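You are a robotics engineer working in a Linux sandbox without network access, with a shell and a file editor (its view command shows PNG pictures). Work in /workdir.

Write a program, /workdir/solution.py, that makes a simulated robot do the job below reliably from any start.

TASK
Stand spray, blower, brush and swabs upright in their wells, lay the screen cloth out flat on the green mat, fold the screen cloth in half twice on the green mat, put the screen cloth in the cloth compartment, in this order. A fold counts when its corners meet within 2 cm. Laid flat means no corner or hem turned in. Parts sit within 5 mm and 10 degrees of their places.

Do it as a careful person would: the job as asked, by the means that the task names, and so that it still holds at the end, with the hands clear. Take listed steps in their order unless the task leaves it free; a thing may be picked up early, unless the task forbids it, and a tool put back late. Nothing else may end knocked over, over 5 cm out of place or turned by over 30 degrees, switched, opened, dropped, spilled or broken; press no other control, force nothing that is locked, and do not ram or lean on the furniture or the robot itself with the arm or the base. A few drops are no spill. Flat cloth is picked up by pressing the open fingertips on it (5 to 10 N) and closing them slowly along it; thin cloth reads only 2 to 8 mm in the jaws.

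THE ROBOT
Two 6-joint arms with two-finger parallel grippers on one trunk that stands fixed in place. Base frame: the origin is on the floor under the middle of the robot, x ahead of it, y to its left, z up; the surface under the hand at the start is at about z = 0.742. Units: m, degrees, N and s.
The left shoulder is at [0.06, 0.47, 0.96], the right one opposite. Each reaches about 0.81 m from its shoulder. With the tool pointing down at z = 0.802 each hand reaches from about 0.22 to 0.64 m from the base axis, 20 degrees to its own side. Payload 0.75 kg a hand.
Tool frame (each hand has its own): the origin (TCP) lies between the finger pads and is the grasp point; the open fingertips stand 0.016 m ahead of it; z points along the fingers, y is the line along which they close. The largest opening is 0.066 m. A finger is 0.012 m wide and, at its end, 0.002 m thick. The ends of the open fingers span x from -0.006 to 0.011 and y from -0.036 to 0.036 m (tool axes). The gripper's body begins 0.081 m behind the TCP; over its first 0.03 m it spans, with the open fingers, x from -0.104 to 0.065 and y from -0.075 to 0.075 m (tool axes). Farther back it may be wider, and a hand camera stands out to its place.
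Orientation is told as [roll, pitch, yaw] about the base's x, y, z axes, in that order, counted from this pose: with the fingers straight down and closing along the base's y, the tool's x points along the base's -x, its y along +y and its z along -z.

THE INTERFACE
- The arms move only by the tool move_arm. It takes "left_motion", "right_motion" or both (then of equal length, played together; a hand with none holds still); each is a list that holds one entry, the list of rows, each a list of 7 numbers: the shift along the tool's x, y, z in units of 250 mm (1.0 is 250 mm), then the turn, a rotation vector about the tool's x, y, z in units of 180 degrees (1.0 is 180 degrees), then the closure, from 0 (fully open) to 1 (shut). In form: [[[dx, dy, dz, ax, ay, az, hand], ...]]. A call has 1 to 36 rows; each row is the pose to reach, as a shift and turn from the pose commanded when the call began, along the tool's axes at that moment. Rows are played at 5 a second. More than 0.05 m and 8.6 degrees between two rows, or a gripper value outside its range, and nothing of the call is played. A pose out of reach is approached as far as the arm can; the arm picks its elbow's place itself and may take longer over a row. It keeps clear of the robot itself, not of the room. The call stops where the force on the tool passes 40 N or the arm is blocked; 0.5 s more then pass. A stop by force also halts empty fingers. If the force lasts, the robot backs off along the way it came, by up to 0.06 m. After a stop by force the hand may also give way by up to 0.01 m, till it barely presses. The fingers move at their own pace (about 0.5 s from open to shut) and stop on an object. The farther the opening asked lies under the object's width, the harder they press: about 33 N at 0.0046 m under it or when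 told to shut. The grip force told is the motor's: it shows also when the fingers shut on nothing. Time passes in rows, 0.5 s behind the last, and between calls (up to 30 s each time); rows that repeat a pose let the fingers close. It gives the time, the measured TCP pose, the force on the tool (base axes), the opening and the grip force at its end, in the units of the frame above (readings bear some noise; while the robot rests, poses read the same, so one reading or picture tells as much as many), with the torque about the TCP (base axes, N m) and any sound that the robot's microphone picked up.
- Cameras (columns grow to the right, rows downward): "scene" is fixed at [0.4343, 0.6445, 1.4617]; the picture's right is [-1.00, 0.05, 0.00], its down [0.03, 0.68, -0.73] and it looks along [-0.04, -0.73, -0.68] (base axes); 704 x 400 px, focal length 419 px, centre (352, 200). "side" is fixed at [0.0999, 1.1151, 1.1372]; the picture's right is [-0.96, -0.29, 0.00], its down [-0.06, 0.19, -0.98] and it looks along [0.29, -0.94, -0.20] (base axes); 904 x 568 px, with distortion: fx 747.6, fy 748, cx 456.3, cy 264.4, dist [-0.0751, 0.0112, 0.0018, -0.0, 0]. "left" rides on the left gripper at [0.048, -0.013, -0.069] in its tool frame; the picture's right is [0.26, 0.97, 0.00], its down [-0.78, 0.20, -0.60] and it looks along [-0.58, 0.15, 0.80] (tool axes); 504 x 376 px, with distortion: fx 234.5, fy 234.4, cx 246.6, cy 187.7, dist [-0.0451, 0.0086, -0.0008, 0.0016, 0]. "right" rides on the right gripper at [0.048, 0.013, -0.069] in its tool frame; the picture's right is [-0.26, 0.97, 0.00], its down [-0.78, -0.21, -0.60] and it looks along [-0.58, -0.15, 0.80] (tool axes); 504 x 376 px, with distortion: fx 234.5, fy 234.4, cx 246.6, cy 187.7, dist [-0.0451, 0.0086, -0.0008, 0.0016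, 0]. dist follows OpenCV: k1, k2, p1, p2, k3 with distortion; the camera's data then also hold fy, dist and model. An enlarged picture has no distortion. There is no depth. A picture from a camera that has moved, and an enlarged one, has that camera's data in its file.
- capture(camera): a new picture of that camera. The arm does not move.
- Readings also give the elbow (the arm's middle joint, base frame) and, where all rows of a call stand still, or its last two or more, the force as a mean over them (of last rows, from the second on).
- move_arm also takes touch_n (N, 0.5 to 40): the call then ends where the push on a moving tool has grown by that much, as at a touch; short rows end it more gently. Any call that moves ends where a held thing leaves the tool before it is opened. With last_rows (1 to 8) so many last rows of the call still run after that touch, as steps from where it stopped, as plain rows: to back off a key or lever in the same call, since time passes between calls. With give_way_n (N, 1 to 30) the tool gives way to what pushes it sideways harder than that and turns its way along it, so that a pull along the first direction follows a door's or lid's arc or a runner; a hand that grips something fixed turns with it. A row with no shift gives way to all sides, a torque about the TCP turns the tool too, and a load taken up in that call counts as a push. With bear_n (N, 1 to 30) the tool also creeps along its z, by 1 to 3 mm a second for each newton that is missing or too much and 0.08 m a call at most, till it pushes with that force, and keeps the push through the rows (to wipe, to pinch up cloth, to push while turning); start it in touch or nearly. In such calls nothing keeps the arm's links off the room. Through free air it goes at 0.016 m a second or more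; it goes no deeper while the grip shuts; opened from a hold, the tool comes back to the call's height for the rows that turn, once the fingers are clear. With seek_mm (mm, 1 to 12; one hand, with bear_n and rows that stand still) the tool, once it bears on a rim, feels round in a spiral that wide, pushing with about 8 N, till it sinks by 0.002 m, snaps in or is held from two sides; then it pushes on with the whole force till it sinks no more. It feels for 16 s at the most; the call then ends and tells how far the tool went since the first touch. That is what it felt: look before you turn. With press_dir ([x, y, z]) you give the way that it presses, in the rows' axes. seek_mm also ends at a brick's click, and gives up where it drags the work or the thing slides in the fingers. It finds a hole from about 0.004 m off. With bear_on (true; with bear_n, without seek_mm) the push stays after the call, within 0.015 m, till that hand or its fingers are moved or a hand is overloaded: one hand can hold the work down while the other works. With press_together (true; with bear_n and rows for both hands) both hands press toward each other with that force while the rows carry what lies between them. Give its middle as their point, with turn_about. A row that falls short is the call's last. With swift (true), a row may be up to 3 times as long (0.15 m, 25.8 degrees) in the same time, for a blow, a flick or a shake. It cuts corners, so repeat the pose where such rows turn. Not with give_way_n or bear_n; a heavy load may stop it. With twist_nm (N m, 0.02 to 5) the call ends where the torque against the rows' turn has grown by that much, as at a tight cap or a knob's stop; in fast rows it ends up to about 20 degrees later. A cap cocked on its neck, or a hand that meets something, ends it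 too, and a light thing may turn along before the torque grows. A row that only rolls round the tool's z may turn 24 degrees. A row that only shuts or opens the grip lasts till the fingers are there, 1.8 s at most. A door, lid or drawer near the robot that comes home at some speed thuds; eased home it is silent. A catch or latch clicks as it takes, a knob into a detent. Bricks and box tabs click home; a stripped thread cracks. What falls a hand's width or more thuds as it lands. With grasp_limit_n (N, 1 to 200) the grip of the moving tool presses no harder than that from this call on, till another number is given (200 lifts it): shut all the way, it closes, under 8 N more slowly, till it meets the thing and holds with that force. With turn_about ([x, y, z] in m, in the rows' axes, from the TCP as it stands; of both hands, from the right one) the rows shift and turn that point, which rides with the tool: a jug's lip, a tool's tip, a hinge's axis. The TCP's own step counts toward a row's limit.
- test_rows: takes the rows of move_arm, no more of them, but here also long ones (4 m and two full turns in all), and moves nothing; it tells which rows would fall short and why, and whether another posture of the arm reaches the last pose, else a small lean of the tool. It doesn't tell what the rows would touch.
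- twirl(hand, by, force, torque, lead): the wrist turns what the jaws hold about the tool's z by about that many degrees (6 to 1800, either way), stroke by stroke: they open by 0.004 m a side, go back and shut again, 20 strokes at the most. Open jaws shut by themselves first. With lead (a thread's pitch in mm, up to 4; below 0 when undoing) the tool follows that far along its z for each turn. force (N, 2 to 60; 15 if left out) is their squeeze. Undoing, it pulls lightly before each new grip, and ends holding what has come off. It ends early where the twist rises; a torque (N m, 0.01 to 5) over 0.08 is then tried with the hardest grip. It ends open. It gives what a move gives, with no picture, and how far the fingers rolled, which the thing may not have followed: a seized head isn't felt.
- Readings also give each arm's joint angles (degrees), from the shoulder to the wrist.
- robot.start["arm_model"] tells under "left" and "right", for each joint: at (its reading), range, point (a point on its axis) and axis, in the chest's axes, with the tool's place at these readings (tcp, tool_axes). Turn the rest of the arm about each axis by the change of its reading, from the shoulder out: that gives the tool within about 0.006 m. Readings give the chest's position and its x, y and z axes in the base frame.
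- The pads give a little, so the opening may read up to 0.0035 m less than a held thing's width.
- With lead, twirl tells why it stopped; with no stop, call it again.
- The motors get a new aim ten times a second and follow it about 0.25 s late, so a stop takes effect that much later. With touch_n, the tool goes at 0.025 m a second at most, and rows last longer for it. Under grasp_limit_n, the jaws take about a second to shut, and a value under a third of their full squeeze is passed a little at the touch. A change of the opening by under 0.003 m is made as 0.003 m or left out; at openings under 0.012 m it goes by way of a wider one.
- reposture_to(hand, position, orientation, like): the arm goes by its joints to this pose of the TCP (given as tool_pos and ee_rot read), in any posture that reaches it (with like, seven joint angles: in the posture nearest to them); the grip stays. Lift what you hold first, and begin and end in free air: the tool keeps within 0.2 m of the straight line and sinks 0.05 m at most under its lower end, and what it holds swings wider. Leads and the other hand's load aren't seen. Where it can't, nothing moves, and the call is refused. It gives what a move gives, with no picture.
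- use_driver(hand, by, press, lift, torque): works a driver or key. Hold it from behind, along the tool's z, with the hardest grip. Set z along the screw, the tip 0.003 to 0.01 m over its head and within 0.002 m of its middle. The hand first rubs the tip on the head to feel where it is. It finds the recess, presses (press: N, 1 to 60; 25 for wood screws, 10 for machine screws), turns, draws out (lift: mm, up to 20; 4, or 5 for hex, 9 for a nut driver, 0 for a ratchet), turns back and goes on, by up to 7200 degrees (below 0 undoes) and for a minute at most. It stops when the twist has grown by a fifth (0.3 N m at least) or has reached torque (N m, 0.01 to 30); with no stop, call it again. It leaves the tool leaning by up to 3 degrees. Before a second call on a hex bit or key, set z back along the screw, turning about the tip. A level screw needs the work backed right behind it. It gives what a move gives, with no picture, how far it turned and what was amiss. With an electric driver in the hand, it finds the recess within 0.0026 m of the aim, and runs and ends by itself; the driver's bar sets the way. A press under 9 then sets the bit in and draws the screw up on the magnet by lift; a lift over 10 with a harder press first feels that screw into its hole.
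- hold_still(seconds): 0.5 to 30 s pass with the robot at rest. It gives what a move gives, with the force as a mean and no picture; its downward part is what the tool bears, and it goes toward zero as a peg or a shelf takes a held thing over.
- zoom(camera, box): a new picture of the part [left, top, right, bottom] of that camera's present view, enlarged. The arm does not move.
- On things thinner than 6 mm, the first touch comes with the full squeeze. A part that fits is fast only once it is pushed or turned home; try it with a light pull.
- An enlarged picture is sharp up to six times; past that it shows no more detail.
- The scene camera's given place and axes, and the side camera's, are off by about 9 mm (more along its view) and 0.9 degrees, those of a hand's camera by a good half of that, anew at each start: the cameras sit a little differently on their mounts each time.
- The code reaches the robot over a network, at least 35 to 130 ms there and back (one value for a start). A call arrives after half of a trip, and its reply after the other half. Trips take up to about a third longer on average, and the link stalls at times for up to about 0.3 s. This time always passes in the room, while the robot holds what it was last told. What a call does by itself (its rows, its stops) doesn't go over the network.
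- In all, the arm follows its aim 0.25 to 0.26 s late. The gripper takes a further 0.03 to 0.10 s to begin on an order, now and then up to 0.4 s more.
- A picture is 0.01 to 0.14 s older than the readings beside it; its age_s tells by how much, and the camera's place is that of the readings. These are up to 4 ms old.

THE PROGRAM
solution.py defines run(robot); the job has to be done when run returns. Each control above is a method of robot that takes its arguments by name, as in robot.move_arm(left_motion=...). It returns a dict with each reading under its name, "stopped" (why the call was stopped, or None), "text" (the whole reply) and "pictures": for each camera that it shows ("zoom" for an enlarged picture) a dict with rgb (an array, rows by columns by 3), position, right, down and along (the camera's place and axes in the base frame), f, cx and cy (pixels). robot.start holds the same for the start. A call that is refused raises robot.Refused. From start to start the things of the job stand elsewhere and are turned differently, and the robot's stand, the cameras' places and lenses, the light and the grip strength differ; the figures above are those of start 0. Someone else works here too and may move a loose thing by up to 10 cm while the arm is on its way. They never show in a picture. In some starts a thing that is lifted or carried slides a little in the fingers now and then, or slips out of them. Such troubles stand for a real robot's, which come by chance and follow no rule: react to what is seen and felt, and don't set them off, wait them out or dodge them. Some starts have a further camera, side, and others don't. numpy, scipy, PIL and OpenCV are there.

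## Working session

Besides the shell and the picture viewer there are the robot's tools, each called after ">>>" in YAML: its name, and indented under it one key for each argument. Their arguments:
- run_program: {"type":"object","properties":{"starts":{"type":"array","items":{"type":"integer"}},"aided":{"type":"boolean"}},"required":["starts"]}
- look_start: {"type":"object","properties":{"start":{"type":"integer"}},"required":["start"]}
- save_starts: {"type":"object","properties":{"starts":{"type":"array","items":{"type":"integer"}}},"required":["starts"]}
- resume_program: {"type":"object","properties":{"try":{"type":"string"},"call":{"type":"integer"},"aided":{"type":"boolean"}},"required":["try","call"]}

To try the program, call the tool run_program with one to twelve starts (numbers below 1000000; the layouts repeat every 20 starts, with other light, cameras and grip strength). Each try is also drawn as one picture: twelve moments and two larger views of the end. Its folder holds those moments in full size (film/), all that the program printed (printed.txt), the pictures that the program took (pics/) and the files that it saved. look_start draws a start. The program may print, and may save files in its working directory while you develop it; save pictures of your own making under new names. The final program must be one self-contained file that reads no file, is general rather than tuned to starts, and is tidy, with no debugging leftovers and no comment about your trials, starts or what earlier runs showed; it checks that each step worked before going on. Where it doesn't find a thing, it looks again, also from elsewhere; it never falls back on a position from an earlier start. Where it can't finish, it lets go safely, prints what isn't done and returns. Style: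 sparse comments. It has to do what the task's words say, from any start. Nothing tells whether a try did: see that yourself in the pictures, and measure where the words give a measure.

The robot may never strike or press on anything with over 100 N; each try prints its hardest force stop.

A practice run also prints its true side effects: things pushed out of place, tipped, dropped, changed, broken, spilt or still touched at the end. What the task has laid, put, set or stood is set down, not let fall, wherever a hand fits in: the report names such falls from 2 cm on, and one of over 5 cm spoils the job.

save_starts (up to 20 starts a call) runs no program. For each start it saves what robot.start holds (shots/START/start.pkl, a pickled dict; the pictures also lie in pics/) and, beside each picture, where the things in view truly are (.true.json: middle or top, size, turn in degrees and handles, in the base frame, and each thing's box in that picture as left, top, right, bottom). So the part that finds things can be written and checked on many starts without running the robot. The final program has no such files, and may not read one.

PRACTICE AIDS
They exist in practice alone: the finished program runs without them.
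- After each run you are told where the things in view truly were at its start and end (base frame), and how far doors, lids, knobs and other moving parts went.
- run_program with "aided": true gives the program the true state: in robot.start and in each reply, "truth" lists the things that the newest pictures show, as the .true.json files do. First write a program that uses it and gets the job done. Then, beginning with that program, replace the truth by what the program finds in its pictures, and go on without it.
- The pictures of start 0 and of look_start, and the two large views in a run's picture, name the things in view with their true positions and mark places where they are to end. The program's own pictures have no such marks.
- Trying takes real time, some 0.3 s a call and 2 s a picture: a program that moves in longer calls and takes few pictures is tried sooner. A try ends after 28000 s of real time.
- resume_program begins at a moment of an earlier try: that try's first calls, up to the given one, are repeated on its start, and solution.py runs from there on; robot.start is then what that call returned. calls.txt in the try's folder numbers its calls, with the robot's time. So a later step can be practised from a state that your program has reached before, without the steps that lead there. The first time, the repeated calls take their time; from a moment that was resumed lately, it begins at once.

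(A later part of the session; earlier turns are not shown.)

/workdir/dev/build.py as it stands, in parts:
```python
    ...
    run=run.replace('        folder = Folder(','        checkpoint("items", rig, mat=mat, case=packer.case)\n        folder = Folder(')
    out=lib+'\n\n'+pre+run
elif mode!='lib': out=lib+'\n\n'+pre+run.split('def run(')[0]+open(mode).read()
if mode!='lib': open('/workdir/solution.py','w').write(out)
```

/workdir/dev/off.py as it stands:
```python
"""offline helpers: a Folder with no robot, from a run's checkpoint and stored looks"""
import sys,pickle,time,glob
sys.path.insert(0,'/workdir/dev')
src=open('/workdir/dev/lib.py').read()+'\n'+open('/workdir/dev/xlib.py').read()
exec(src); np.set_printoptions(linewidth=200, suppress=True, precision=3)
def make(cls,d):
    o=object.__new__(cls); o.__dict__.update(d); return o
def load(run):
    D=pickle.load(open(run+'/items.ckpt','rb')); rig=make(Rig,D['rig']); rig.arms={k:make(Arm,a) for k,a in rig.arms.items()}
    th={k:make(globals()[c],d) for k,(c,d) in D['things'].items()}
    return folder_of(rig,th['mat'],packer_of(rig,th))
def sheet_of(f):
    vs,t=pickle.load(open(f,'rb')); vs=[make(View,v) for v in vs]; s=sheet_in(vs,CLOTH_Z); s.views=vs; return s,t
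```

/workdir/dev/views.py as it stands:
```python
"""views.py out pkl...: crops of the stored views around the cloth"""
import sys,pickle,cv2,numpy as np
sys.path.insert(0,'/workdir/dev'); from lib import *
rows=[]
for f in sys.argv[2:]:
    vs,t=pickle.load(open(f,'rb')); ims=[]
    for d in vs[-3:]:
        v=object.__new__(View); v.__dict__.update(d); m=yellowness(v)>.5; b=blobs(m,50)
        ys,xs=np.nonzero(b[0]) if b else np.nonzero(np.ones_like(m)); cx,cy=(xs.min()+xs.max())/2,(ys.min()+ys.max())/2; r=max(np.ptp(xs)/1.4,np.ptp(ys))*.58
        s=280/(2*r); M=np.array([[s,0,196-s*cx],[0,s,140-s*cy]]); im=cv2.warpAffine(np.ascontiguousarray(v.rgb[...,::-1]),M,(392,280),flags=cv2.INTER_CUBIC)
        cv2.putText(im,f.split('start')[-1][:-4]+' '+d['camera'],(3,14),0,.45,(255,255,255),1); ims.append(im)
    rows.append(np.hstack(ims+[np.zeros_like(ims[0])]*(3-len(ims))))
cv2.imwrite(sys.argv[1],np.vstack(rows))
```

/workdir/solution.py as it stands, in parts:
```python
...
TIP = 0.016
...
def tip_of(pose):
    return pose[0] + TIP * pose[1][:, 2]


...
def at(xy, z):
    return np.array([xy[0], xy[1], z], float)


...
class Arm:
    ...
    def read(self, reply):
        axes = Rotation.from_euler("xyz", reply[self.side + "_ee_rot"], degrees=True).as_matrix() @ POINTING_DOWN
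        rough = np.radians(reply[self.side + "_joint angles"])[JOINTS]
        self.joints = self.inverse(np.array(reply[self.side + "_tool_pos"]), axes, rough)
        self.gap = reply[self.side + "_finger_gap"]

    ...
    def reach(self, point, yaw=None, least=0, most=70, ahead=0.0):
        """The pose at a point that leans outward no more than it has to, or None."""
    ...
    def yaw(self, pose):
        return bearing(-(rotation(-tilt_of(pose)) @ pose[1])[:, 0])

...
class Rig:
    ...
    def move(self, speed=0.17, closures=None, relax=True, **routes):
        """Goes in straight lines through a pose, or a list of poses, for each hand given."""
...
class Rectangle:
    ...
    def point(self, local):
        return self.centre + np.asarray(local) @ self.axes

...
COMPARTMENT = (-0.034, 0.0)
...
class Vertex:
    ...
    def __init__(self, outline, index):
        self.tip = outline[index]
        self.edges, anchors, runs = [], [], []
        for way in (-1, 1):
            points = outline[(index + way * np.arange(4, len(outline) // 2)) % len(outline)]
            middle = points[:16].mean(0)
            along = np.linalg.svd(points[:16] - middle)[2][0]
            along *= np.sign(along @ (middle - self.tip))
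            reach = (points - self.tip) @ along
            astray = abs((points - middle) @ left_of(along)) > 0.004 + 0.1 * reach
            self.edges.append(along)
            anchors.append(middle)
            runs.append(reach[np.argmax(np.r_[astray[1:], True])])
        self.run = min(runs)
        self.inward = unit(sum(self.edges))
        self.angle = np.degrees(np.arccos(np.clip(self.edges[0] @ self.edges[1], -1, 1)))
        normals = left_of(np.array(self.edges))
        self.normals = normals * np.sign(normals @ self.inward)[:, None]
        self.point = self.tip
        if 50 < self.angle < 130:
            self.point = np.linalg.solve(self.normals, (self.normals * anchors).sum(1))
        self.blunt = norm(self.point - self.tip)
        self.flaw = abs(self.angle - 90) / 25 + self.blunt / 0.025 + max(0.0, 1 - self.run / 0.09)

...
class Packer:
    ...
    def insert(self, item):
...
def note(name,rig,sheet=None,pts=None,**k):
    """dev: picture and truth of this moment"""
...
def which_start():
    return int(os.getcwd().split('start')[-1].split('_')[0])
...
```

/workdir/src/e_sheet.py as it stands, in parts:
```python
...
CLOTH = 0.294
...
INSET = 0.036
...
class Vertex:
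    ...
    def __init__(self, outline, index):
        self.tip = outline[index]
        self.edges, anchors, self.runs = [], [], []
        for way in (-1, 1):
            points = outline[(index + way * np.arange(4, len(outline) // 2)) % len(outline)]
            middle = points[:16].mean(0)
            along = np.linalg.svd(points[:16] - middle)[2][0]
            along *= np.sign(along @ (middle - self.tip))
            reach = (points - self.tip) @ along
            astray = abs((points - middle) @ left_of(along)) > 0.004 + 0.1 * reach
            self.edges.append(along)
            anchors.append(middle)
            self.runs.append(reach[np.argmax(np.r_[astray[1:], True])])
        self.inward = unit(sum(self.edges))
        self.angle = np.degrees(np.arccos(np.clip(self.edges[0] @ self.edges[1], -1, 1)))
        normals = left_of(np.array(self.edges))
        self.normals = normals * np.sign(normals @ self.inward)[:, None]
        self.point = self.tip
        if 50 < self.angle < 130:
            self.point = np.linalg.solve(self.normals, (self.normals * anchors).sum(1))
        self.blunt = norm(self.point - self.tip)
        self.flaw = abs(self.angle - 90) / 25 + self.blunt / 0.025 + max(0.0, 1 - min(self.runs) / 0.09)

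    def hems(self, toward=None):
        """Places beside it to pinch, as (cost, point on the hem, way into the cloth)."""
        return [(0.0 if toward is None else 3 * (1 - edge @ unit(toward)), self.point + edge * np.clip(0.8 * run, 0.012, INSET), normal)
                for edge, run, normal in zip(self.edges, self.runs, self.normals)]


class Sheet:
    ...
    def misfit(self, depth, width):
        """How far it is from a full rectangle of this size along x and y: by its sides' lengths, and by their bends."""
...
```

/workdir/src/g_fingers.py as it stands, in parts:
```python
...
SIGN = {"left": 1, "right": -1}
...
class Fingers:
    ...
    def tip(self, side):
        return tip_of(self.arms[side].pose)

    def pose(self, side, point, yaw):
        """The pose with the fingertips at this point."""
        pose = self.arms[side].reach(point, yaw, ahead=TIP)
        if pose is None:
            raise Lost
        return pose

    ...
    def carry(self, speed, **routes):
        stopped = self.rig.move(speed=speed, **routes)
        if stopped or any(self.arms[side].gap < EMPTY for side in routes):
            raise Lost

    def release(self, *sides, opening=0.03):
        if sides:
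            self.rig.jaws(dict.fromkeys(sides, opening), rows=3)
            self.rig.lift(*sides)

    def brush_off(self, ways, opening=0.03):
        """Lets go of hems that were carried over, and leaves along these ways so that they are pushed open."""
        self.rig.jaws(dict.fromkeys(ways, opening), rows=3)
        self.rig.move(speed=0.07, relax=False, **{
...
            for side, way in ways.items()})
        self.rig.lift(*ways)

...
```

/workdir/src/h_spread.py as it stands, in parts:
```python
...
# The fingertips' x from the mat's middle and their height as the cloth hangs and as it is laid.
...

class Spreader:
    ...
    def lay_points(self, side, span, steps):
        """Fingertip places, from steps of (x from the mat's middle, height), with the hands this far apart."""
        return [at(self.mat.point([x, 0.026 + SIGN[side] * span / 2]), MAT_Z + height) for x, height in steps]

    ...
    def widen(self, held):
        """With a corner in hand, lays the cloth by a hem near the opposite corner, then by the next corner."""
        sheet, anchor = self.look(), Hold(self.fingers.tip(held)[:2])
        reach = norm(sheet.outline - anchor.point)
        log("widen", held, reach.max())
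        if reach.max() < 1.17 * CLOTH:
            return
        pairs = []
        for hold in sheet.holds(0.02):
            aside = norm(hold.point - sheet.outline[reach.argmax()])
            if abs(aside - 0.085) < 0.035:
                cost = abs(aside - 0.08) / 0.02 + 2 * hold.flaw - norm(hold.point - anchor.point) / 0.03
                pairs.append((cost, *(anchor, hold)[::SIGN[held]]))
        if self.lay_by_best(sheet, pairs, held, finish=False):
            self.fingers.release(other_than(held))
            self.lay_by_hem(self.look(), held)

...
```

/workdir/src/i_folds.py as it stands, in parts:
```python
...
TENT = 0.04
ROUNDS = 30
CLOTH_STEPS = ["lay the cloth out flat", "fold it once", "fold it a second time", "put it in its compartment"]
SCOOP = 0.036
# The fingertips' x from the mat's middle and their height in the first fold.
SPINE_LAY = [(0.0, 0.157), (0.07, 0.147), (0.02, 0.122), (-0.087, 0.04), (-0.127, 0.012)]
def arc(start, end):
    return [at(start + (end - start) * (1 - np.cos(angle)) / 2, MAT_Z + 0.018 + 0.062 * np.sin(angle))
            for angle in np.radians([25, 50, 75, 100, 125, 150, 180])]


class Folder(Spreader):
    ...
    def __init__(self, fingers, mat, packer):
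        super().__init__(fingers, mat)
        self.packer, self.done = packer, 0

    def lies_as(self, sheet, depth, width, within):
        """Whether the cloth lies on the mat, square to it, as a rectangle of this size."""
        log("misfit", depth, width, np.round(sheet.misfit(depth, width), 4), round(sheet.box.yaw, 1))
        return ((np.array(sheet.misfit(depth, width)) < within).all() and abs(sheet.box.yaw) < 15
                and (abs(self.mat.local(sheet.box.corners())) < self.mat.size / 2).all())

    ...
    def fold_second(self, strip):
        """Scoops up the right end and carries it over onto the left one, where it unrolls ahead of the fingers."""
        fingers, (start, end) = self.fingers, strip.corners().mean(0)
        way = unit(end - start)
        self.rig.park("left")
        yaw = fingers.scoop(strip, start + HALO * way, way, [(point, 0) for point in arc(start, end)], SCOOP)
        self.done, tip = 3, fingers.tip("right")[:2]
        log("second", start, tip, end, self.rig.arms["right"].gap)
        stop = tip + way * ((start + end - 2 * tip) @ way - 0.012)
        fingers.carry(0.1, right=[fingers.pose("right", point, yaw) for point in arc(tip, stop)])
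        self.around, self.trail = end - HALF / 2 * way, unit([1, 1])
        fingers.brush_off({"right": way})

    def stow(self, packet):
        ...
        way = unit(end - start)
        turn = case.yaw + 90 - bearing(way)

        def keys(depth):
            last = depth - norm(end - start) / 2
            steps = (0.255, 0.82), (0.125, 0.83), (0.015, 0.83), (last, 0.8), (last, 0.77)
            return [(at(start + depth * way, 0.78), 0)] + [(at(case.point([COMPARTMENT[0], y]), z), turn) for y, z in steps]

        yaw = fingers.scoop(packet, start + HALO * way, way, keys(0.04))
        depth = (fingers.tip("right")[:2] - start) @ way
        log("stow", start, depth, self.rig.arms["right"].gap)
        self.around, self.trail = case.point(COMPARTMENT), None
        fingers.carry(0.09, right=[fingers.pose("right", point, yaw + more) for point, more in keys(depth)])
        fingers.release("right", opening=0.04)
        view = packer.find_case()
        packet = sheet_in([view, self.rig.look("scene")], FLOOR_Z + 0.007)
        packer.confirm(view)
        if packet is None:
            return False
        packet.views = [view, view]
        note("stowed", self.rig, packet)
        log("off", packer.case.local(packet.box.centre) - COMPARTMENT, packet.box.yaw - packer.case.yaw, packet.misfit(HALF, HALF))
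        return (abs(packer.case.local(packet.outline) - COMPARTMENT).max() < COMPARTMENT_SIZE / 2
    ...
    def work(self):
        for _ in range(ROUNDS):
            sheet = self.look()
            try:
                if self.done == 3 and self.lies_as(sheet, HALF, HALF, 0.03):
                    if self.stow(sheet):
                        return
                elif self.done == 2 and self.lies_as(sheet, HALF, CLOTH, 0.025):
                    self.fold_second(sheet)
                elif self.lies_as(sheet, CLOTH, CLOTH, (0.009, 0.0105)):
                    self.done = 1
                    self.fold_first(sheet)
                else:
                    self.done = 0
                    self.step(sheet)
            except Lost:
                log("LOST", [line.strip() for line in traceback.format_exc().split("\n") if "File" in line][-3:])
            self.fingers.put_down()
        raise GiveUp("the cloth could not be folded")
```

```bash
cd /workdir && cat > dev/ed.py <<'E'
def sub(f,a,b):
    f='/workdir/src/'+f if '/' not in f else f
    s=open(f).read(); assert s.count(a)==1,(f,s.count(a),a); open(f,'w').write(s.replace(a,b))
E
python3 - <<'E'
import sys; sys.path.insert(0,'/workdir/dev'); from ed import sub
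E='e_sheet.py'
sub(E,'''self.point + edge * np.clip(0.8 * run, 0.012, INSET), normal)
                for edge, run, normal in zip(self.edges, self.runs, self.normals)]''','''self.point + edge * INSET, normal)
                for edge, normal in zip(self.edges, self.normals)]''')
sub(E,'anchors, self.runs =','anchors, runs ='); sub(E,'self.runs.append','runs.append'); sub(E,'min(self.runs)','min(runs)')
H='h_spread.py'
sub(H,'LAY = [(-0.1, 0.315), (-0.22, 0.295), (-0.16, 0.263), (0.08, 0.048), (0.118, 0.01)]','LAY = [(-0.1, 0.315), (-0.22, 0.295), (-0.165, 0.263), (0.072, 0.048), (0.108, 0.01)]')
sub(H,'0.026 + SIGN','0.02 + SIGN'); sub(H,'1.17 * CLOTH','1.12 * CLOTH')
G='g_fingers.py'
sub(G,'''        self.rig.move(speed=0.07, relax=False, **{
            side: self.pose(side, tip_of(self.arms[side].goal) + at(way * 0.042, 0.003), self.arms[side].yaw(self.arms[side].goal))
            for side, way in ways.items()})
''','''        ends = {}
        for side, way in ways.items():
            arm = self.arms[side]
            poses = (arm.reach(tip_of(arm.goal) + at(way * far, 0.003), arm.yaw(arm.goal), ahead=TIP) for far in (0.042, 0.03, 0.02))
            ends[side] = next(filter(None, poses), arm.goal)
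        self.rig.move(speed=0.07, relax=False, **ends)
''')
F='i_folds.py'
sub(F,'self.packer, self.done = packer, 0','self.packer, self.done, self.tolerance = packer, 0, np.array(FLAT)')
sub(F,'''                elif self.lies_as(sheet, CLOTH, CLOTH, (0.009, 0.0105)):''','''                elif self.lies_as(sheet, CLOTH, CLOTH, self.tolerance):''')
sub(F,'''                    self.done = 0
''','''                    self.done = 0
                    if max(sheet.misfit(CLOTH, CLOTH)) < 0.03:
                        self.tolerance = np.minimum(self.tolerance + 0.002, 1.5 * np.array(FLAT))
''')
sub(F,'ROUNDS = 30\n','ROUNDS = 30\n# How far the sides of a flat cloth may be off in length and in straightness. Creases add to it with each laying.\nFLAT = (0.012, 0.0105)\n')
sub(F,'SCOOP = 0.036','SCOOP = 0.041\nSTOW_SCOOP = 0.046\nSHORT = 0.008')
sub(F,'@ way - 0.012)','@ way - SHORT)')
sub(F,'keys(0.04))','keys(0.04), STOW_SCOOP)')
sub(F,'''        fingers.carry(0.1, right=[fingers.pose("right", point, yaw) for point in arc(tip, stop)])
''','''        note("scooped", self.rig, pts=around(at(tip, 0.76), 0.09))
        fingers.carry(0.1, right=[fingers.pose("right", point, yaw) for point in arc(tip, stop)])
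        note("over", self.rig, pts=around(at(stop, 0.76), 0.1))
''')
sub(F,'''        self.around, self.trail = case.point(COMPARTMENT), None
''','''        note("scooped", self.rig, pts=around(fingers.tip("right"), 0.1))
        self.around, self.trail = case.point(COMPARTMENT), None
''')
sub(F,'''        fingers.release("right", opening=0.04)
''','''        note("inside", self.rig, pts=around(at(self.around, 0.76), 0.1))
        fingers.release("right", opening=0.04)
''')
sub('/workdir/dev/build.py',"    out=lib+'\\n\\n'+pre+run\n","    out=lib+'\\n\\n'+pre+open('/workdir/dev/vary.py').read()+'\\n\\n'+run\n")
E
cat >> dev/xlib.py <<'E'
def around(p,r): return np.asarray(p)+r*np.array(list(itertools.product((-1,1),(-1,1),(0,))))
E
cat > dev/vary.py <<'E'
ROUNDS=12
SCOOP=[.041,.046][which_start()%2]; STOW_SCOOP=[.036,.046,.030][which_start()%3]
E
python3 dev/build.py dev && python3 -m pyflakes solution.py | head
```

```text
python3.13: No module named pyflakes
```

>>> run_program:
  starts: [60,61,62,63,64,65,66,67,68,69,70,71]
  aided: true

```text
start 60: the program ran to its end; ended at 659 s after 377 calls; force stops 0; side effects: none; picture: runs/063_start60/film.png
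truly, at the start (base frame, m): spray bottle middle [0.667, 0.201, 0.799], turned -78.0 degrees; air blower middle [0.616, 0.314, 0.802], turned 141.0 degrees; dust brush middle [0.564, 0.133, 0.795], turned -72.0 degrees; swab tube middle [0.46, 0.172, 0.784], turned -87.0 degrees; screen cloth middle [0.347, 0.143, 0.762], its own corners [[0.318, 0.245, 0.741], [0.346, 0.139, 0.741], [0.427, 0.106, 0.752], [0.297, 0.167, 0.741]], 21% lying open; green mat top [0.46, -0.12, 0.742], turned 90.0 degrees; cloth compartment top [0.386, -0.455, 0.744], turned -90.0 degrees; sound lead middle [0.376, 0.575, 0.743]; video plug middle [0.511, 0.671, 0.746], turned -90.0 degrees; sound plug middle [0.513, 0.604, 0.745], turned -90.0 degrees; sound plug middle [0.513, 0.546, 0.745], turned -90.0 degrees; network lead middle [0.376, 0.45, 0.743]; network plug middle [0.512, 0.479, 0.747], turned -90.0 degrees
truly, at the end (base frame, m): spray bottle middle [0.523, -0.379, 0.803], turned -118.0 degrees; air blower middle [0.521, -0.437, 0.806], turned 96.0 degrees; dust brush middle [0.522, -0.49, 0.799], turned -95.0 degrees; swab tube middle [0.521, -0.533, 0.788], turned -81.0 degrees; screen cloth middle [0.384, -0.459, 0.749], its own corners [[0.458, -0.402, 0.759], [0.454, -0.387, 0.747], [0.451, -0.386, 0.747], [0.449, -0.389, 0.745]], 26% lying open; green mat top [0.46, -0.12, 0.742], turned 90.0 degrees; cloth compartment top [0.386, -0.455, 0.744], turned -90.0 degrees; sound lead middle [0.376, 0.575, 0.743]; network lead middle [0.376, 0.45, 0.743]; kit case middle [0.42, -0.455, 0.754], turned -90.0 degrees; sound plug middle [0.513, 0.546, 0.745], turned -90.0 degrees; network plug middle [0.512, 0.479, 0.747], turned -90.0 degrees; sound plug middle [0.513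, 0.604, 0.745], turned -90.0 degrees; network plug middle [0.512, 0.421, 0.747], turned -90.0 degrees; video plug middle [0.511, 0.671, 0.746], turned -90.0 degrees

start 61: the program ran to its end; ended at 1170 s after 630 calls; force stops 0; side effects: none; picture: runs/063_start61/film.png
truly, at the start (base frame, m): spray bottle middle [0.466, 0.31, 0.799], turned -100.0 degrees; air blower middle [0.622, 0.128, 0.802], turned -150.0 degrees; dust brush middle [0.497, 0.107, 0.795], turned -90.0 degrees; swab tube middle [0.604, 0.2, 0.784], turned 38.0 degrees; screen cloth middle [0.379, 0.17, 0.76], its own corners [[0.34, 0.275, 0.741], [0.375, 0.176, 0.741], [0.485, 0.111, 0.741], [0.295, 0.143, 0.741]], 23% lying open; green mat top [0.46, -0.17, 0.742], turned 90.0 degrees; cloth compartment top [0.386, -0.505, 0.744], turned -90.0 degrees; sound lead middle [0.376, 0.525, 0.743]; video plug middle [0.511, 0.621, 0.746], turned -90.0 degrees; sound plug middle [0.513, 0.554, 0.745], turned -90.0 degrees; sound plug middle [0.513, 0.496, 0.745], turned -90.0 degrees; network lead middle [0.376, 0.4, 0.743]
truly, at the end (base frame, m): spray bottle middle [0.521, -0.431, 0.803], turned -136.0 degrees; air blower middle [0.52, -0.488, 0.806], turned 170.0 degrees; dust brush middle [0.521, -0.54, 0.799], turned -109.0 degrees; swab tube middle [0.521, -0.584, 0.788], turned 9.0 degrees; screen cloth middle [0.474, -0.159, 0.748], its own corners [[0.533, -0.031, 0.767], [0.61, -0.262, 0.743], [0.366, -0.306, 0.754], [0.345, -0.032, 0.743]], 73% lying open; green mat top [0.46, -0.17, 0.742], turned 90.0 degrees; cloth compartment top [0.386, -0.505, 0.744], turned -90.0 degrees; sound lead middle [0.376, 0.525, 0.743]; kit case middle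 [0.42, -0.505, 0.754], turned -90.0 degrees; network lead middle [0.376, 0.4, 0.743]; sound plug middle [0.513, 0.554, 0.745], turned -90.0 degrees; sound plug middle [0.513, 0.496, 0.745], turned -90.0 degrees; video plug middle [0.511, 0.621, 0.746], turned -90.0 degrees; network plug middle [0.512, 0.429, 0.747], turned -90.0 degrees; network plug middle [0.512, 0.371, 0.747], turned -90.0 degrees

start 62: the program ran to its end; ended at 1100 s after 586 calls; force stops 0; side effects: none; picture: runs/063_start62/film.png
truly, at the start (base frame, m): spray bottle middle [0.622, 0.301, 0.799], turned -46.0 degrees; air blower middle [0.555, 0.181, 0.802], turned -169.0 degrees; dust brush middle [0.467, 0.151, 0.795], turned -76.0 degrees; swab tube middle [0.473, 0.258, 0.784], turned -111.0 degrees; screen cloth middle [0.406, 0.124, 0.761], its own corners [[0.362, 0.216, 0.741], [0.391, 0.118, 0.741], [0.504, 0.02, 0.743], [0.357, 0.138, 0.741]], 22% lying open; green mat top [0.46, -0.12, 0.742], turned 90.0 degrees; cloth compartment top [0.386, -0.455, 0.744], turned -90.0 degrees; sound lead middle [0.376, 0.575, 0.743]; video plug middle [0.511, 0.671, 0.746], turned -90.0 degrees; sound plug middle [0.513, 0.604, 0.745], turned -90.0 degrees; sound plug middle [0.513, 0.546, 0.745], turned -90.0 degrees; network lead middle [0.376, 0.45, 0.743]; network plug middle [0.512, 0.479, 0.747], turned -90.0 degrees; kit case middle [0.42, -0.455, 0.754], turned -90.0 degrees
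truly, at the end (base frame, m): spray bottle middle [0.519, -0.378, 0.803], turned -60.0 degrees; air blower middle [0.522, -0.437, 0.806], turned -111.0 degrees; dust brush middle [0.522, -0.488, 0.799], turned -142.0 degrees; swab tube middle [0.52, -0.532, 0.788], turned -138.0 degrees; screen cloth middle [0.392, -0.028, 0.748], its own corners [[0.458, 0.045, 0.745], [0.434, 0.023, 0.753], [0.457, 0.039, 0.744], [0.45, 0.034, 0.767]], 25% lying open; green mat top [0.46, -0.12, 0.742], turned 90.0 degrees; cloth compartment top [0.386, -0.455, 0.744], turned -90.0 degrees; sound lead middle [0.376, 0.575, 0.743]; network lead middle [0.376, 0.45, 0.743]; kit case middle [0.42, -0.455, 0.754], turned -90.0 degrees; sound plug middle [0.513, 0.546, 0.745], turned -90.0 degrees; network plug middle [0.512, 0.479, 0.747], turned -90.0 degrees; sound plug middle [0.513, 0.604, 0.745], turned -90.0 degrees; network plug middle [0.512, 0.421, 0.747], turned -90.0 degrees; video plug middle [0.511, 0.671, 0.746], turned -90.0 degrees

start 63: the program ran to its end; ended at 844 s after 486 calls; force stops 0; side effects: none; picture: runs/063_start63/film.png
truly, at the start (base frame, m): spray bottle middle [0.587, 0.405, 0.799], turned 30.0 degrees; air blower middle [0.556, 0.249, 0.802], turned 142.0 degrees; dust brush middle [0.546, 0.136, 0.795], turned -71.0 degrees; swab tube middle [0.594, 0.329, 0.784], turned -126.0 degrees; screen cloth middle [0.371, 0.138, 0.762], its own corners [[0.395, 0.253, 0.744], [0.358, 0.152, 0.741], [0.444, 0.033, 0.743], [0.347, 0.194, 0.773]], 19% lying open; green mat top [0.46, -0.12, 0.742], turned 90.0 degrees; cloth compartment top [0.386, -0.455, 0.744], turned -90.0 degrees; sound lead middle [0.376,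 0.575, 0.743]; video plug middle [0.511, 0.671, 0.746], turned -90.0 degrees; sound plug middle [0.513, 0.604, 0.745], turned -90.0 degrees; sound plug middle [0.513, 0.546, 0.745], turned -90.0 degrees; network lead middle [0.376, 0.45, 0.743]; kit case middle [0.42, -0.455, 0.754], turned -90.0 degrees; network plug middle [0.512, 0.479, 0.747], turned -90.0 degrees
truly, at the end (base frame, m): spray bottle middle [0.523, -0.38, 0.803], turned -114.0 degrees; air blower middle [0.523, -0.438, 0.806], turned 95.0 degrees; dust brush middle [0.522, -0.49, 0.799], turned -93.0 degrees; swab tube middle [0.523, -0.534, 0.788], turned -167.0 degrees; screen cloth middle [0.375, -0.453, 0.749], its own corners [[0.439, -0.38, 0.768], [0.412, -0.402, 0.749], [0.442, -0.378, 0.745], [0.441, -0.38, 0.756]], 26% lying open; green mat top [0.46, -0.12, 0.742], turned 90.0 degrees; cloth compartment top [0.386, -0.455, 0.744], turned -90.0 degrees; sound lead middle [0.376, 0.575, 0.743]; network lead middle [0.376, 0.45, 0.743]; kit case middle [0.42, -0.455, 0.754], turned -90.0 degrees; sound plug middle [0.513, 0.546, 0.745], turned -90.0 degrees; network plug middle [0.512, 0.479, 0.747], turned -90.0 degrees; sound plug middle [0.513, 0.604, 0.745], turned -90.0 degrees; network plug middle [0.512, 0.421, 0.747], turned -90.0 degrees; video plug middle [0.511, 0.671, 0.746], turned -90.0 degrees

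start 64: the program ran to its end; ended at 739 s after 418 calls; force stops 0; side effects: none; picture: runs/063_start64/film.png
truly, at the start (base frame, m): spray bottle middle [0.539, 0.2, 0.799], turned 152.0 degrees; air blower middle [0.7, 0.21, 0.802], turned 141.0 degrees; dust brush middle [0.565, 0.129, 0.795], turned -95.0 degrees; swab tube middle [0.646, 0.371, 0.784], turned 161.0 degrees; screen cloth middle [0.386, 0.252, 0.762], its own corners [[0.398, 0.365, 0.745], [0.395, 0.245, 0.741], [0.474, 0.177, 0.741], [0.362, 0.299, 0.772]], 19% lying open; green mat top [0.46, -0.12, 0.742], turned 90.0 degrees; cloth compartment top [0.386, -0.455, 0.744], turned -90.0 degrees; sound lead middle [0.376, 0.575, 0.743]; video plug middle [0.511, 0.671, 0.746], turned -90.0 degrees; sound plug middle [0.513, 0.604, 0.745], turned -90.0 degrees; sound plug middle [0.513, 0.546, 0.745], turned -90.0 degrees; network lead middle [0.376, 0.45, 0.743]; kit case middle [0.42, -0.455, 0.754], turned -90.0 degrees
truly, at the end (base frame, m): spray bottle middle [0.522, -0.379, 0.803], turned 126.0 degrees; air blower middle [0.522, -0.435, 0.806], turned 105.0 degrees; dust brush middle [0.521, -0.49, 0.799], turned -118.0 degrees; swab tube middle [0.521, -0.532, 0.788], turned 55.0 degrees; screen cloth middle [0.383, -0.456, 0.752], its own corners [[0.442, -0.374, 0.764], [0.447, -0.384, 0.752], [0.443, -0.372, 0.745], [0.423, -0.401, 0.755]], 24% lying open; green mat top [0.46, -0.12, 0.742], turned 90.0 degrees; cloth compartment top [0.386, -0.455, 0.744], turned -90.0 degrees; sound lead middle [0.376, 0.575, 0.743]; network lead middle [0.376, 0.45, 0.743]; kit case middle [0.42, -0.455, 0.754], turned -90.0 degrees; sound plug middle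 [0.513, 0.546, 0.745], turned -90.0 degrees; network plug middle [0.512, 0.479, 0.747], turned -90.0 degrees; sound plug middle [0.513, 0.604, 0.745], turned -90.0 degrees; network plug middle [0.512, 0.421, 0.747], turned -90.0 degrees; video plug middle [0.511, 0.671, 0.746], turned -90.0 degrees

start 65: the program ran to its end; ended at 714 s after 392 calls; force stops 0; side effects: none; picture: runs/063_start65/film.png
truly, at the start (base frame, m): spray bottle middle [0.608, 0.289, 0.799], turned -21.0 degrees; air blower middle [0.385, 0.338, 0.802], turned -163.0 degrees; dust brush middle [0.471, 0.133, 0.795], turned -77.0 degrees; swab tube middle [0.618, 0.217, 0.784], turned -69.0 degrees; screen cloth middle [0.353, 0.117, 0.76], its own corners [[0.288, 0.214, 0.741], [0.345, 0.133, 0.741], [0.463, 0.035, 0.743], [0.346, 0.149, 0.782]], 20% lying open; green mat top [0.46, -0.12, 0.742], turned 90.0 degrees; cloth compartment top [0.386, -0.455, 0.744], turned -90.0 degrees; sound lead middle [0.376, 0.575, 0.743]; video plug middle [0.511, 0.671, 0.746], turned -90.0 degrees; sound plug middle [0.513, 0.604, 0.745], turned -90.0 degrees; sound plug middle [0.513, 0.546, 0.745], turned -90.0 degrees; network lead middle [0.376, 0.45, 0.743]; network plug middle [0.512, 0.479, 0.747], turned -90.0 degrees; network plug middle [0.512, 0.421, 0.747], turned -90.0 degrees
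truly, at the end (base frame, m): spray bottle middle [0.523, -0.379, 0.803], turned -58.0 degrees; air blower middle [0.522, -0.435, 0.806], turned 66.0 degrees; dust brush middle [0.521, -0.488, 0.799], turned -94.0 degrees; swab tube middle [0.521, -0.532, 0.788], turned -103.0 degrees; screen cloth middle [0.381, -0.453, 0.75], its own corners [[0.446, -0.379, 0.745], [0.435, -0.395, 0.762], [0.444, -0.372, 0.76], [0.453, -0.382, 0.747]], 25% lying open; green mat top [0.46, -0.12, 0.742], turned 90.0 degrees; cloth compartment top [0.386, -0.455, 0.744], turned -90.0 degrees; sound lead middle [0.376, 0.575, 0.743]; network lead middle [0.376, 0.45, 0.743]; kit case middle [0.42, -0.455, 0.754], turned -90.0 degrees; sound plug middle [0.513, 0.546, 0.745], turned -90.0 degrees; network plug middle [0.512, 0.479, 0.747], turned -90.0 degrees; sound plug middle [0.513, 0.604, 0.745], turned -90.0 degrees; network plug middle [0.512, 0.421, 0.747], turned -90.0 degrees; video plug middle [0.511, 0.671, 0.746], turned -90.0 degrees

start 66: the program ran to its end; ended at 816 s after 447 calls; force stops 0; side effects: none; picture: runs/063_start66/film.png
truly, at the start (base frame, m): spray bottle middle [0.511, 0.248, 0.799], turned 91.0 degrees; air blower middle [0.671, 0.175, 0.802], turned -88.0 degrees; dust brush middle [0.542, 0.131, 0.795], turned -78.0 degrees; swab tube middle [0.482, 0.164, 0.784], turned -115.0 degrees; screen cloth middle [0.394, 0.191, 0.761], its own corners [[0.369, 0.303, 0.741], [0.384, 0.193, 0.741], [0.502, 0.096, 0.755], [0.329, 0.212, 0.741]], 23% lying open; green mat top [0.46, -0.12, 0.742], turned 90.0 degrees; cloth compartment top [0.386, -0.455, 0.744], turned -90.0 degrees; sound lead middle [0.376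, 0.575, 0.743]; video plug middle [0.511, 0.671, 0.746], turned -90.0 degrees; sound plug middle [0.513, 0.604, 0.745], turned -90.0 degrees; kit case middle [0.42, -0.455, 0.754], turned -90.0 degrees; sound plug middle [0.513, 0.546, 0.745], turned -90.0 degrees; network lead middle [0.376, 0.45, 0.743]; network plug middle [0.512, 0.479, 0.747], turned -90.0 degrees
truly, at the end (base frame, m): spray bottle middle [0.523, -0.38, 0.803], turned 63.0 degrees; air blower middle [0.523, -0.438, 0.806], turned -76.0 degrees; dust brush middle [0.522, -0.489, 0.799], turned -56.0 degrees; swab tube middle [0.522, -0.533, 0.788], turned 177.0 degrees; screen cloth middle [0.382, -0.453, 0.749], its own corners [[0.444, -0.379, 0.745], [0.449, -0.392, 0.758], [0.448, -0.375, 0.756], [0.446, -0.379, 0.752]], 26% lying open; green mat top [0.46, -0.12, 0.742], turned 90.0 degrees; cloth compartment top [0.386, -0.455, 0.744], turned -90.0 degrees; sound lead middle [0.376, 0.575, 0.743]; network lead middle [0.376, 0.45, 0.743]; kit case middle [0.42, -0.455, 0.754], turned -90.0 degrees; sound plug middle [0.513, 0.546, 0.745], turned -90.0 degrees; network plug middle [0.512, 0.479, 0.747], turned -90.0 degrees; sound plug middle [0.513, 0.604, 0.745], turned -90.0 degrees; network plug middle [0.512, 0.421, 0.747], turned -90.0 degrees; video plug middle [0.511, 0.671, 0.746], turned -90.0 degrees

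start 67: the program ran to its end; ended at 999 s after 561 calls; force stops 0; side effects: none; picture: runs/063_start67/film.png
truly, at the start (base frame, m): spray bottle middle [0.421, 0.344, 0.799], turned -60.0 degrees; air blower middle [0.539, 0.226, 0.802], turned 24.0 degrees; dust brush middle [0.641, 0.108, 0.795], turned -87.0 degrees; swab tube middle [0.662, 0.193, 0.784], turned 82.0 degrees; screen cloth middle [0.325, 0.168, 0.757], its own corners [[0.279, 0.258, 0.741], [0.33, 0.173, 0.741], [0.408, 0.109, 0.741], [0.229, 0.13, 0.741]], 26% lying open; green mat top [0.46, -0.12, 0.742], turned 90.0 degrees; cloth compartment top [0.386, -0.455, 0.744], turned -90.0 degrees; network lead middle [0.376, 0.45, 0.743]; kit case middle [0.42, -0.455, 0.754], turned -90.0 degrees; network plug middle [0.512, 0.421, 0.747], turned -90.0 degrees
truly, at the end (base frame, m): spray bottle middle [0.521, -0.38, 0.803], turned -102.0 degrees; air blower middle [0.521, -0.438, 0.806], turned -9.0 degrees; dust brush middle [0.521, -0.49, 0.799], turned -120.0 degrees; swab tube middle [0.521, -0.534, 0.788], turned 49.0 degrees; screen cloth middle [0.514, -0.091, 0.747], its own corners [[0.451, -0.055, 0.743], [0.556, -0.274, 0.743], [0.352, -0.112, 0.743], [0.521, 0.081, 0.741]], 64% lying open; green mat top [0.46, -0.12, 0.742], turned 90.0 degrees; cloth compartment top [0.386, -0.455, 0.744], turned -90.0 degrees; sound lead middle [0.376, 0.575, 0.743]; network lead middle [0.376, 0.45, 0.743]; kit case middle [0.42, -0.455, 0.754], turned -90.0 degrees; sound plug middle [0.513, 0.546, 0.745], turned -90.0 degrees; network plug middle [0.512, 0.479, 0.747], turned -90.0 degrees; sound plug middle [0.513, 0.604, 0.745], turned -90.0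 degrees; network plug middle [0.512, 0.421, 0.747], turned -90.0 degrees; video plug middle [0.511, 0.671, 0.746], turned -90.0 degrees

start 68: the program ran to its end; ended at 1064 s after 600 calls; force stops 0; side effects: none; picture: runs/063_start68/film.png
truly, at the start (base frame, m): spray bottle middle [0.529, 0.25, 0.799], turned 21.0 degrees; air blower middle [0.437, 0.358, 0.802], turned 87.0 degrees; dust brush middle [0.542, 0.117, 0.795], turned -76.0 degrees; swab tube middle [0.477, 0.109, 0.784], turned -175.0 degrees; screen cloth middle [0.305, 0.168, 0.761], its own corners [[0.322, 0.279, 0.745], [0.31, 0.159, 0.741], [0.4, 0.09, 0.741], [0.287, 0.235, 0.78]], 20% lying open; green mat top [0.46, -0.12, 0.742], turned 90.0 degrees; cloth compartment top [0.386, -0.455, 0.744], turned -90.0 degrees; kit case middle [0.42, -0.455, 0.754], turned -90.0 degrees; network lead middle [0.376, 0.45, 0.743]
truly, at the end (base frame, m): spray bottle middle [0.522, -0.381, 0.803], turned -11.0 degrees; air blower middle [0.523, -0.438, 0.806], turned 44.0 degrees; dust brush middle [0.522, -0.49, 0.799], turned 1.0 degrees; swab tube middle [0.521, -0.533, 0.788], turned 170.0 degrees; screen cloth middle [0.453, -0.109, 0.745], its own corners [[0.303, -0.247, 0.743], [0.332, 0.03, 0.755], [0.578, 0.029, 0.743], [0.579, -0.248, 0.766]], 92% lying open; green mat top [0.46, -0.12, 0.742], turned 90.0 degrees; cloth compartment top [0.386, -0.455, 0.744], turned -90.0 degrees; sound lead middle [0.376, 0.575, 0.743]; network lead middle [0.376, 0.45, 0.743]; kit case middle [0.42, -0.455, 0.754], turned -90.0 degrees; sound plug middle [0.513, 0.546, 0.745], turned -90.0 degrees; network plug middle [0.512, 0.479, 0.747], turned -90.0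 degrees; sound plug middle [0.513, 0.604, 0.745], turned -90.0 degrees; network plug middle [0.512, 0.421, 0.747], turned -90.0 degrees; video plug middle [0.511, 0.671, 0.746], turned -90.0 degrees

start 69: the program ran to its end; ended at 811 s after 456 calls; force stops 0; side effects: none; picture: runs/063_start69/film.png
truly, at the start (base frame, m): spray bottle middle [0.465, 0.302, 0.799], turned 101.0 degrees; air blower middle [0.516, 0.177, 0.802], turned 6.0 degrees; dust brush middle [0.505, 0.112, 0.795], turned -82.0 degrees; swab tube middle [0.601, 0.192, 0.784], turned 33.0 degrees; screen cloth middle [0.349, 0.184, 0.759], its own corners [[0.36, 0.303, 0.744], [0.319, 0.194, 0.741], [0.433, 0.111, 0.759], [0.303, 0.237, 0.743]], 23% lying open; green mat top [0.46, -0.12, 0.742], turned 90.0 degrees; cloth compartment top [0.386, -0.455, 0.744], turned -90.0 degrees; network lead middle [0.376, 0.45, 0.743]
truly, at the end (base frame, m): spray bottle middle [0.523, -0.379, 0.803], turned 64.0 degrees; air blower middle [0.523, -0.438, 0.806], turned -5.0 degrees; dust brush middle [0.522, -0.49, 0.799], turned -99.0 degrees; swab tube middle [0.523, -0.534, 0.788], turned 6.0 degrees; screen cloth middle [0.383, -0.462, 0.75], its own corners [[0.455, -0.393, 0.75], [0.448, -0.393, 0.745], [0.45, -0.407, 0.765], [0.453, -0.39, 0.757]], 25% lying open; green mat top [0.46, -0.12, 0.742], turned 90.0 degrees; cloth compartment top [0.386, -0.455, 0.744], turned -90.0 degrees; sound lead middle [0.376, 0.575, 0.743]; network lead middle [0.376, 0.45, 0.743]; kit case middle [0.42, -0.455, 0.754], turned -90.0 degrees; sound plug middle [0.513, 0.546, 0.745], turned -90.0 degrees; network plug middle [0.512, 0.479, 0.747], turned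 -90.0 degrees; network plug middle [0.512, 0.421, 0.747], turned -90.0 degrees

start 70: the program ran to its end; ended at 873 s after 476 calls; force stops 0; side effects: none; picture: runs/063_start70/film.png
truly, at the start (base frame, m): spray bottle middle [0.547, 0.281, 0.799], turned 58.0 degrees; air blower middle [0.525, 0.164, 0.802], turned -85.0 degrees; dust brush middle [0.634, 0.127, 0.795], turned -87.0 degrees; swab tube middle [0.465, 0.199, 0.784], turned -129.0 degrees; screen cloth middle [0.342, 0.166, 0.759], its own corners [[0.321, 0.27, 0.741], [0.347, 0.176, 0.741], [0.432, 0.053, 0.743], [0.285, 0.206, 0.771]], 20% lying open; green mat top [0.46, -0.12, 0.742], turned 90.0 degrees; cloth compartment top [0.386, -0.455, 0.744], turned -90.0 degrees; sound lead middle [0.376, 0.575, 0.743]; video plug middle [0.511, 0.671, 0.746], turned -90.0 degrees; sound plug middle [0.513, 0.604, 0.745], turned -90.0 degrees; sound plug middle [0.513, 0.546, 0.745], turned -90.0 degrees; network lead middle [0.376, 0.45, 0.743]; network plug middle [0.512, 0.479, 0.747], turned -90.0 degrees; kit case middle [0.42, -0.455, 0.754], turned -90.0 degrees; network plug middle [0.512, 0.421, 0.747], turned -90.0 degrees
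truly, at the end (base frame, m): spray bottle middle [0.523, -0.379, 0.803], turned 24.0 degrees; air blower middle [0.52, -0.436, 0.807], turned -112.0 degrees; dust brush middle [0.521, -0.489, 0.799], turned -114.0 degrees; swab tube middle [0.522, -0.533, 0.788], turned -130.0 degrees; screen cloth middle [0.45, -0.107, 0.744], its own corners [[0.588, -0.245, 0.758], [0.588, 0.036, 0.759], [0.299, 0.036, 0.743], [0.317, -0.245, 0.743]], 97% lying open; green mat top [0.46, -0.12, 0.742], turned 90.0 degrees; cloth compartment top [0.386, -0.455, 0.744], turned -90.0 degrees; sound lead middle [0.376, 0.575, 0.743]; network lead middle [0.376, 0.45, 0.743]; kit case middle [0.42, -0.455, 0.754], turned -90.0 degrees; sound plug middle [0.513, 0.546, 0.745], turned -90.0 degrees; network plug middle [0.512, 0.479, 0.747], turned -90.0 degrees; sound plug middle [0.513, 0.604, 0.745], turned -90.0 degrees; network plug middle [0.512, 0.421, 0.747], turned -90.0 degrees; video plug middle [0.511, 0.671, 0.746], turned -90.0 degrees

start 71: the program ran to its end; ended at 742 s after 402 calls; force stops 0; side effects: none; picture: runs/063_start71/film.png
truly, at the start (base frame, m): spray bottle middle [0.43, 0.215, 0.799], turned -67.0 degrees; air blower middle [0.679, 0.13, 0.802], turned -82.0 degrees; dust brush middle [0.469, 0.129, 0.795], turned -127.0 degrees; swab tube middle [0.676, 0.291, 0.784], turned 151.0 degrees; screen cloth middle [0.357, 0.145, 0.756], its own corners [[0.335, 0.261, 0.741], [0.371, 0.168, 0.741], [0.459, 0.06, 0.743], [0.278, 0.149, 0.741]], 27% lying open; green mat top [0.46, -0.12, 0.742], turned 90.0 degrees; cloth compartment top [0.386, -0.455, 0.744], turned -90.0 degrees; network lead middle [0.376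, 0.45, 0.743]; network plug middle [0.512, 0.421, 0.747], turned -90.0 degrees; network plug middle [0.512, 0.479, 0.747], turned -90.0 degrees; kit case middle [0.42, -0.455, 0.754], turned -90.0 degrees
truly, at the end (base frame, m): spray bottle middle [0.522, -0.379, 0.803], turned -119.0 degrees; air blower middle [0.522, -0.437, 0.806], turned -83.0 degrees; dust brush middle [0.522, -0.49, 0.799], turned -88.0 degrees; swab tube middle [0.523, -0.533, 0.788], turned 81.0 degrees; screen cloth middle [0.383, -0.463, 0.748], its own corners [[0.46, -0.407, 0.754], [0.448, -0.39, 0.749], [0.445, -0.386, 0.752], [0.443, -0.388, 0.745]], 27% lying open; green mat top [0.46, -0.12, 0.742], turned 90.0 degrees; cloth compartment top [0.386, -0.455, 0.744], turned -90.0 degrees; sound lead middle [0.376, 0.575, 0.743]; network lead middle [0.376, 0.45, 0.743]; kit case middle [0.42, -0.455, 0.754], turned -90.0 degrees; network plug middle [0.512, 0.421, 0.747], turned -90.0 degrees
```

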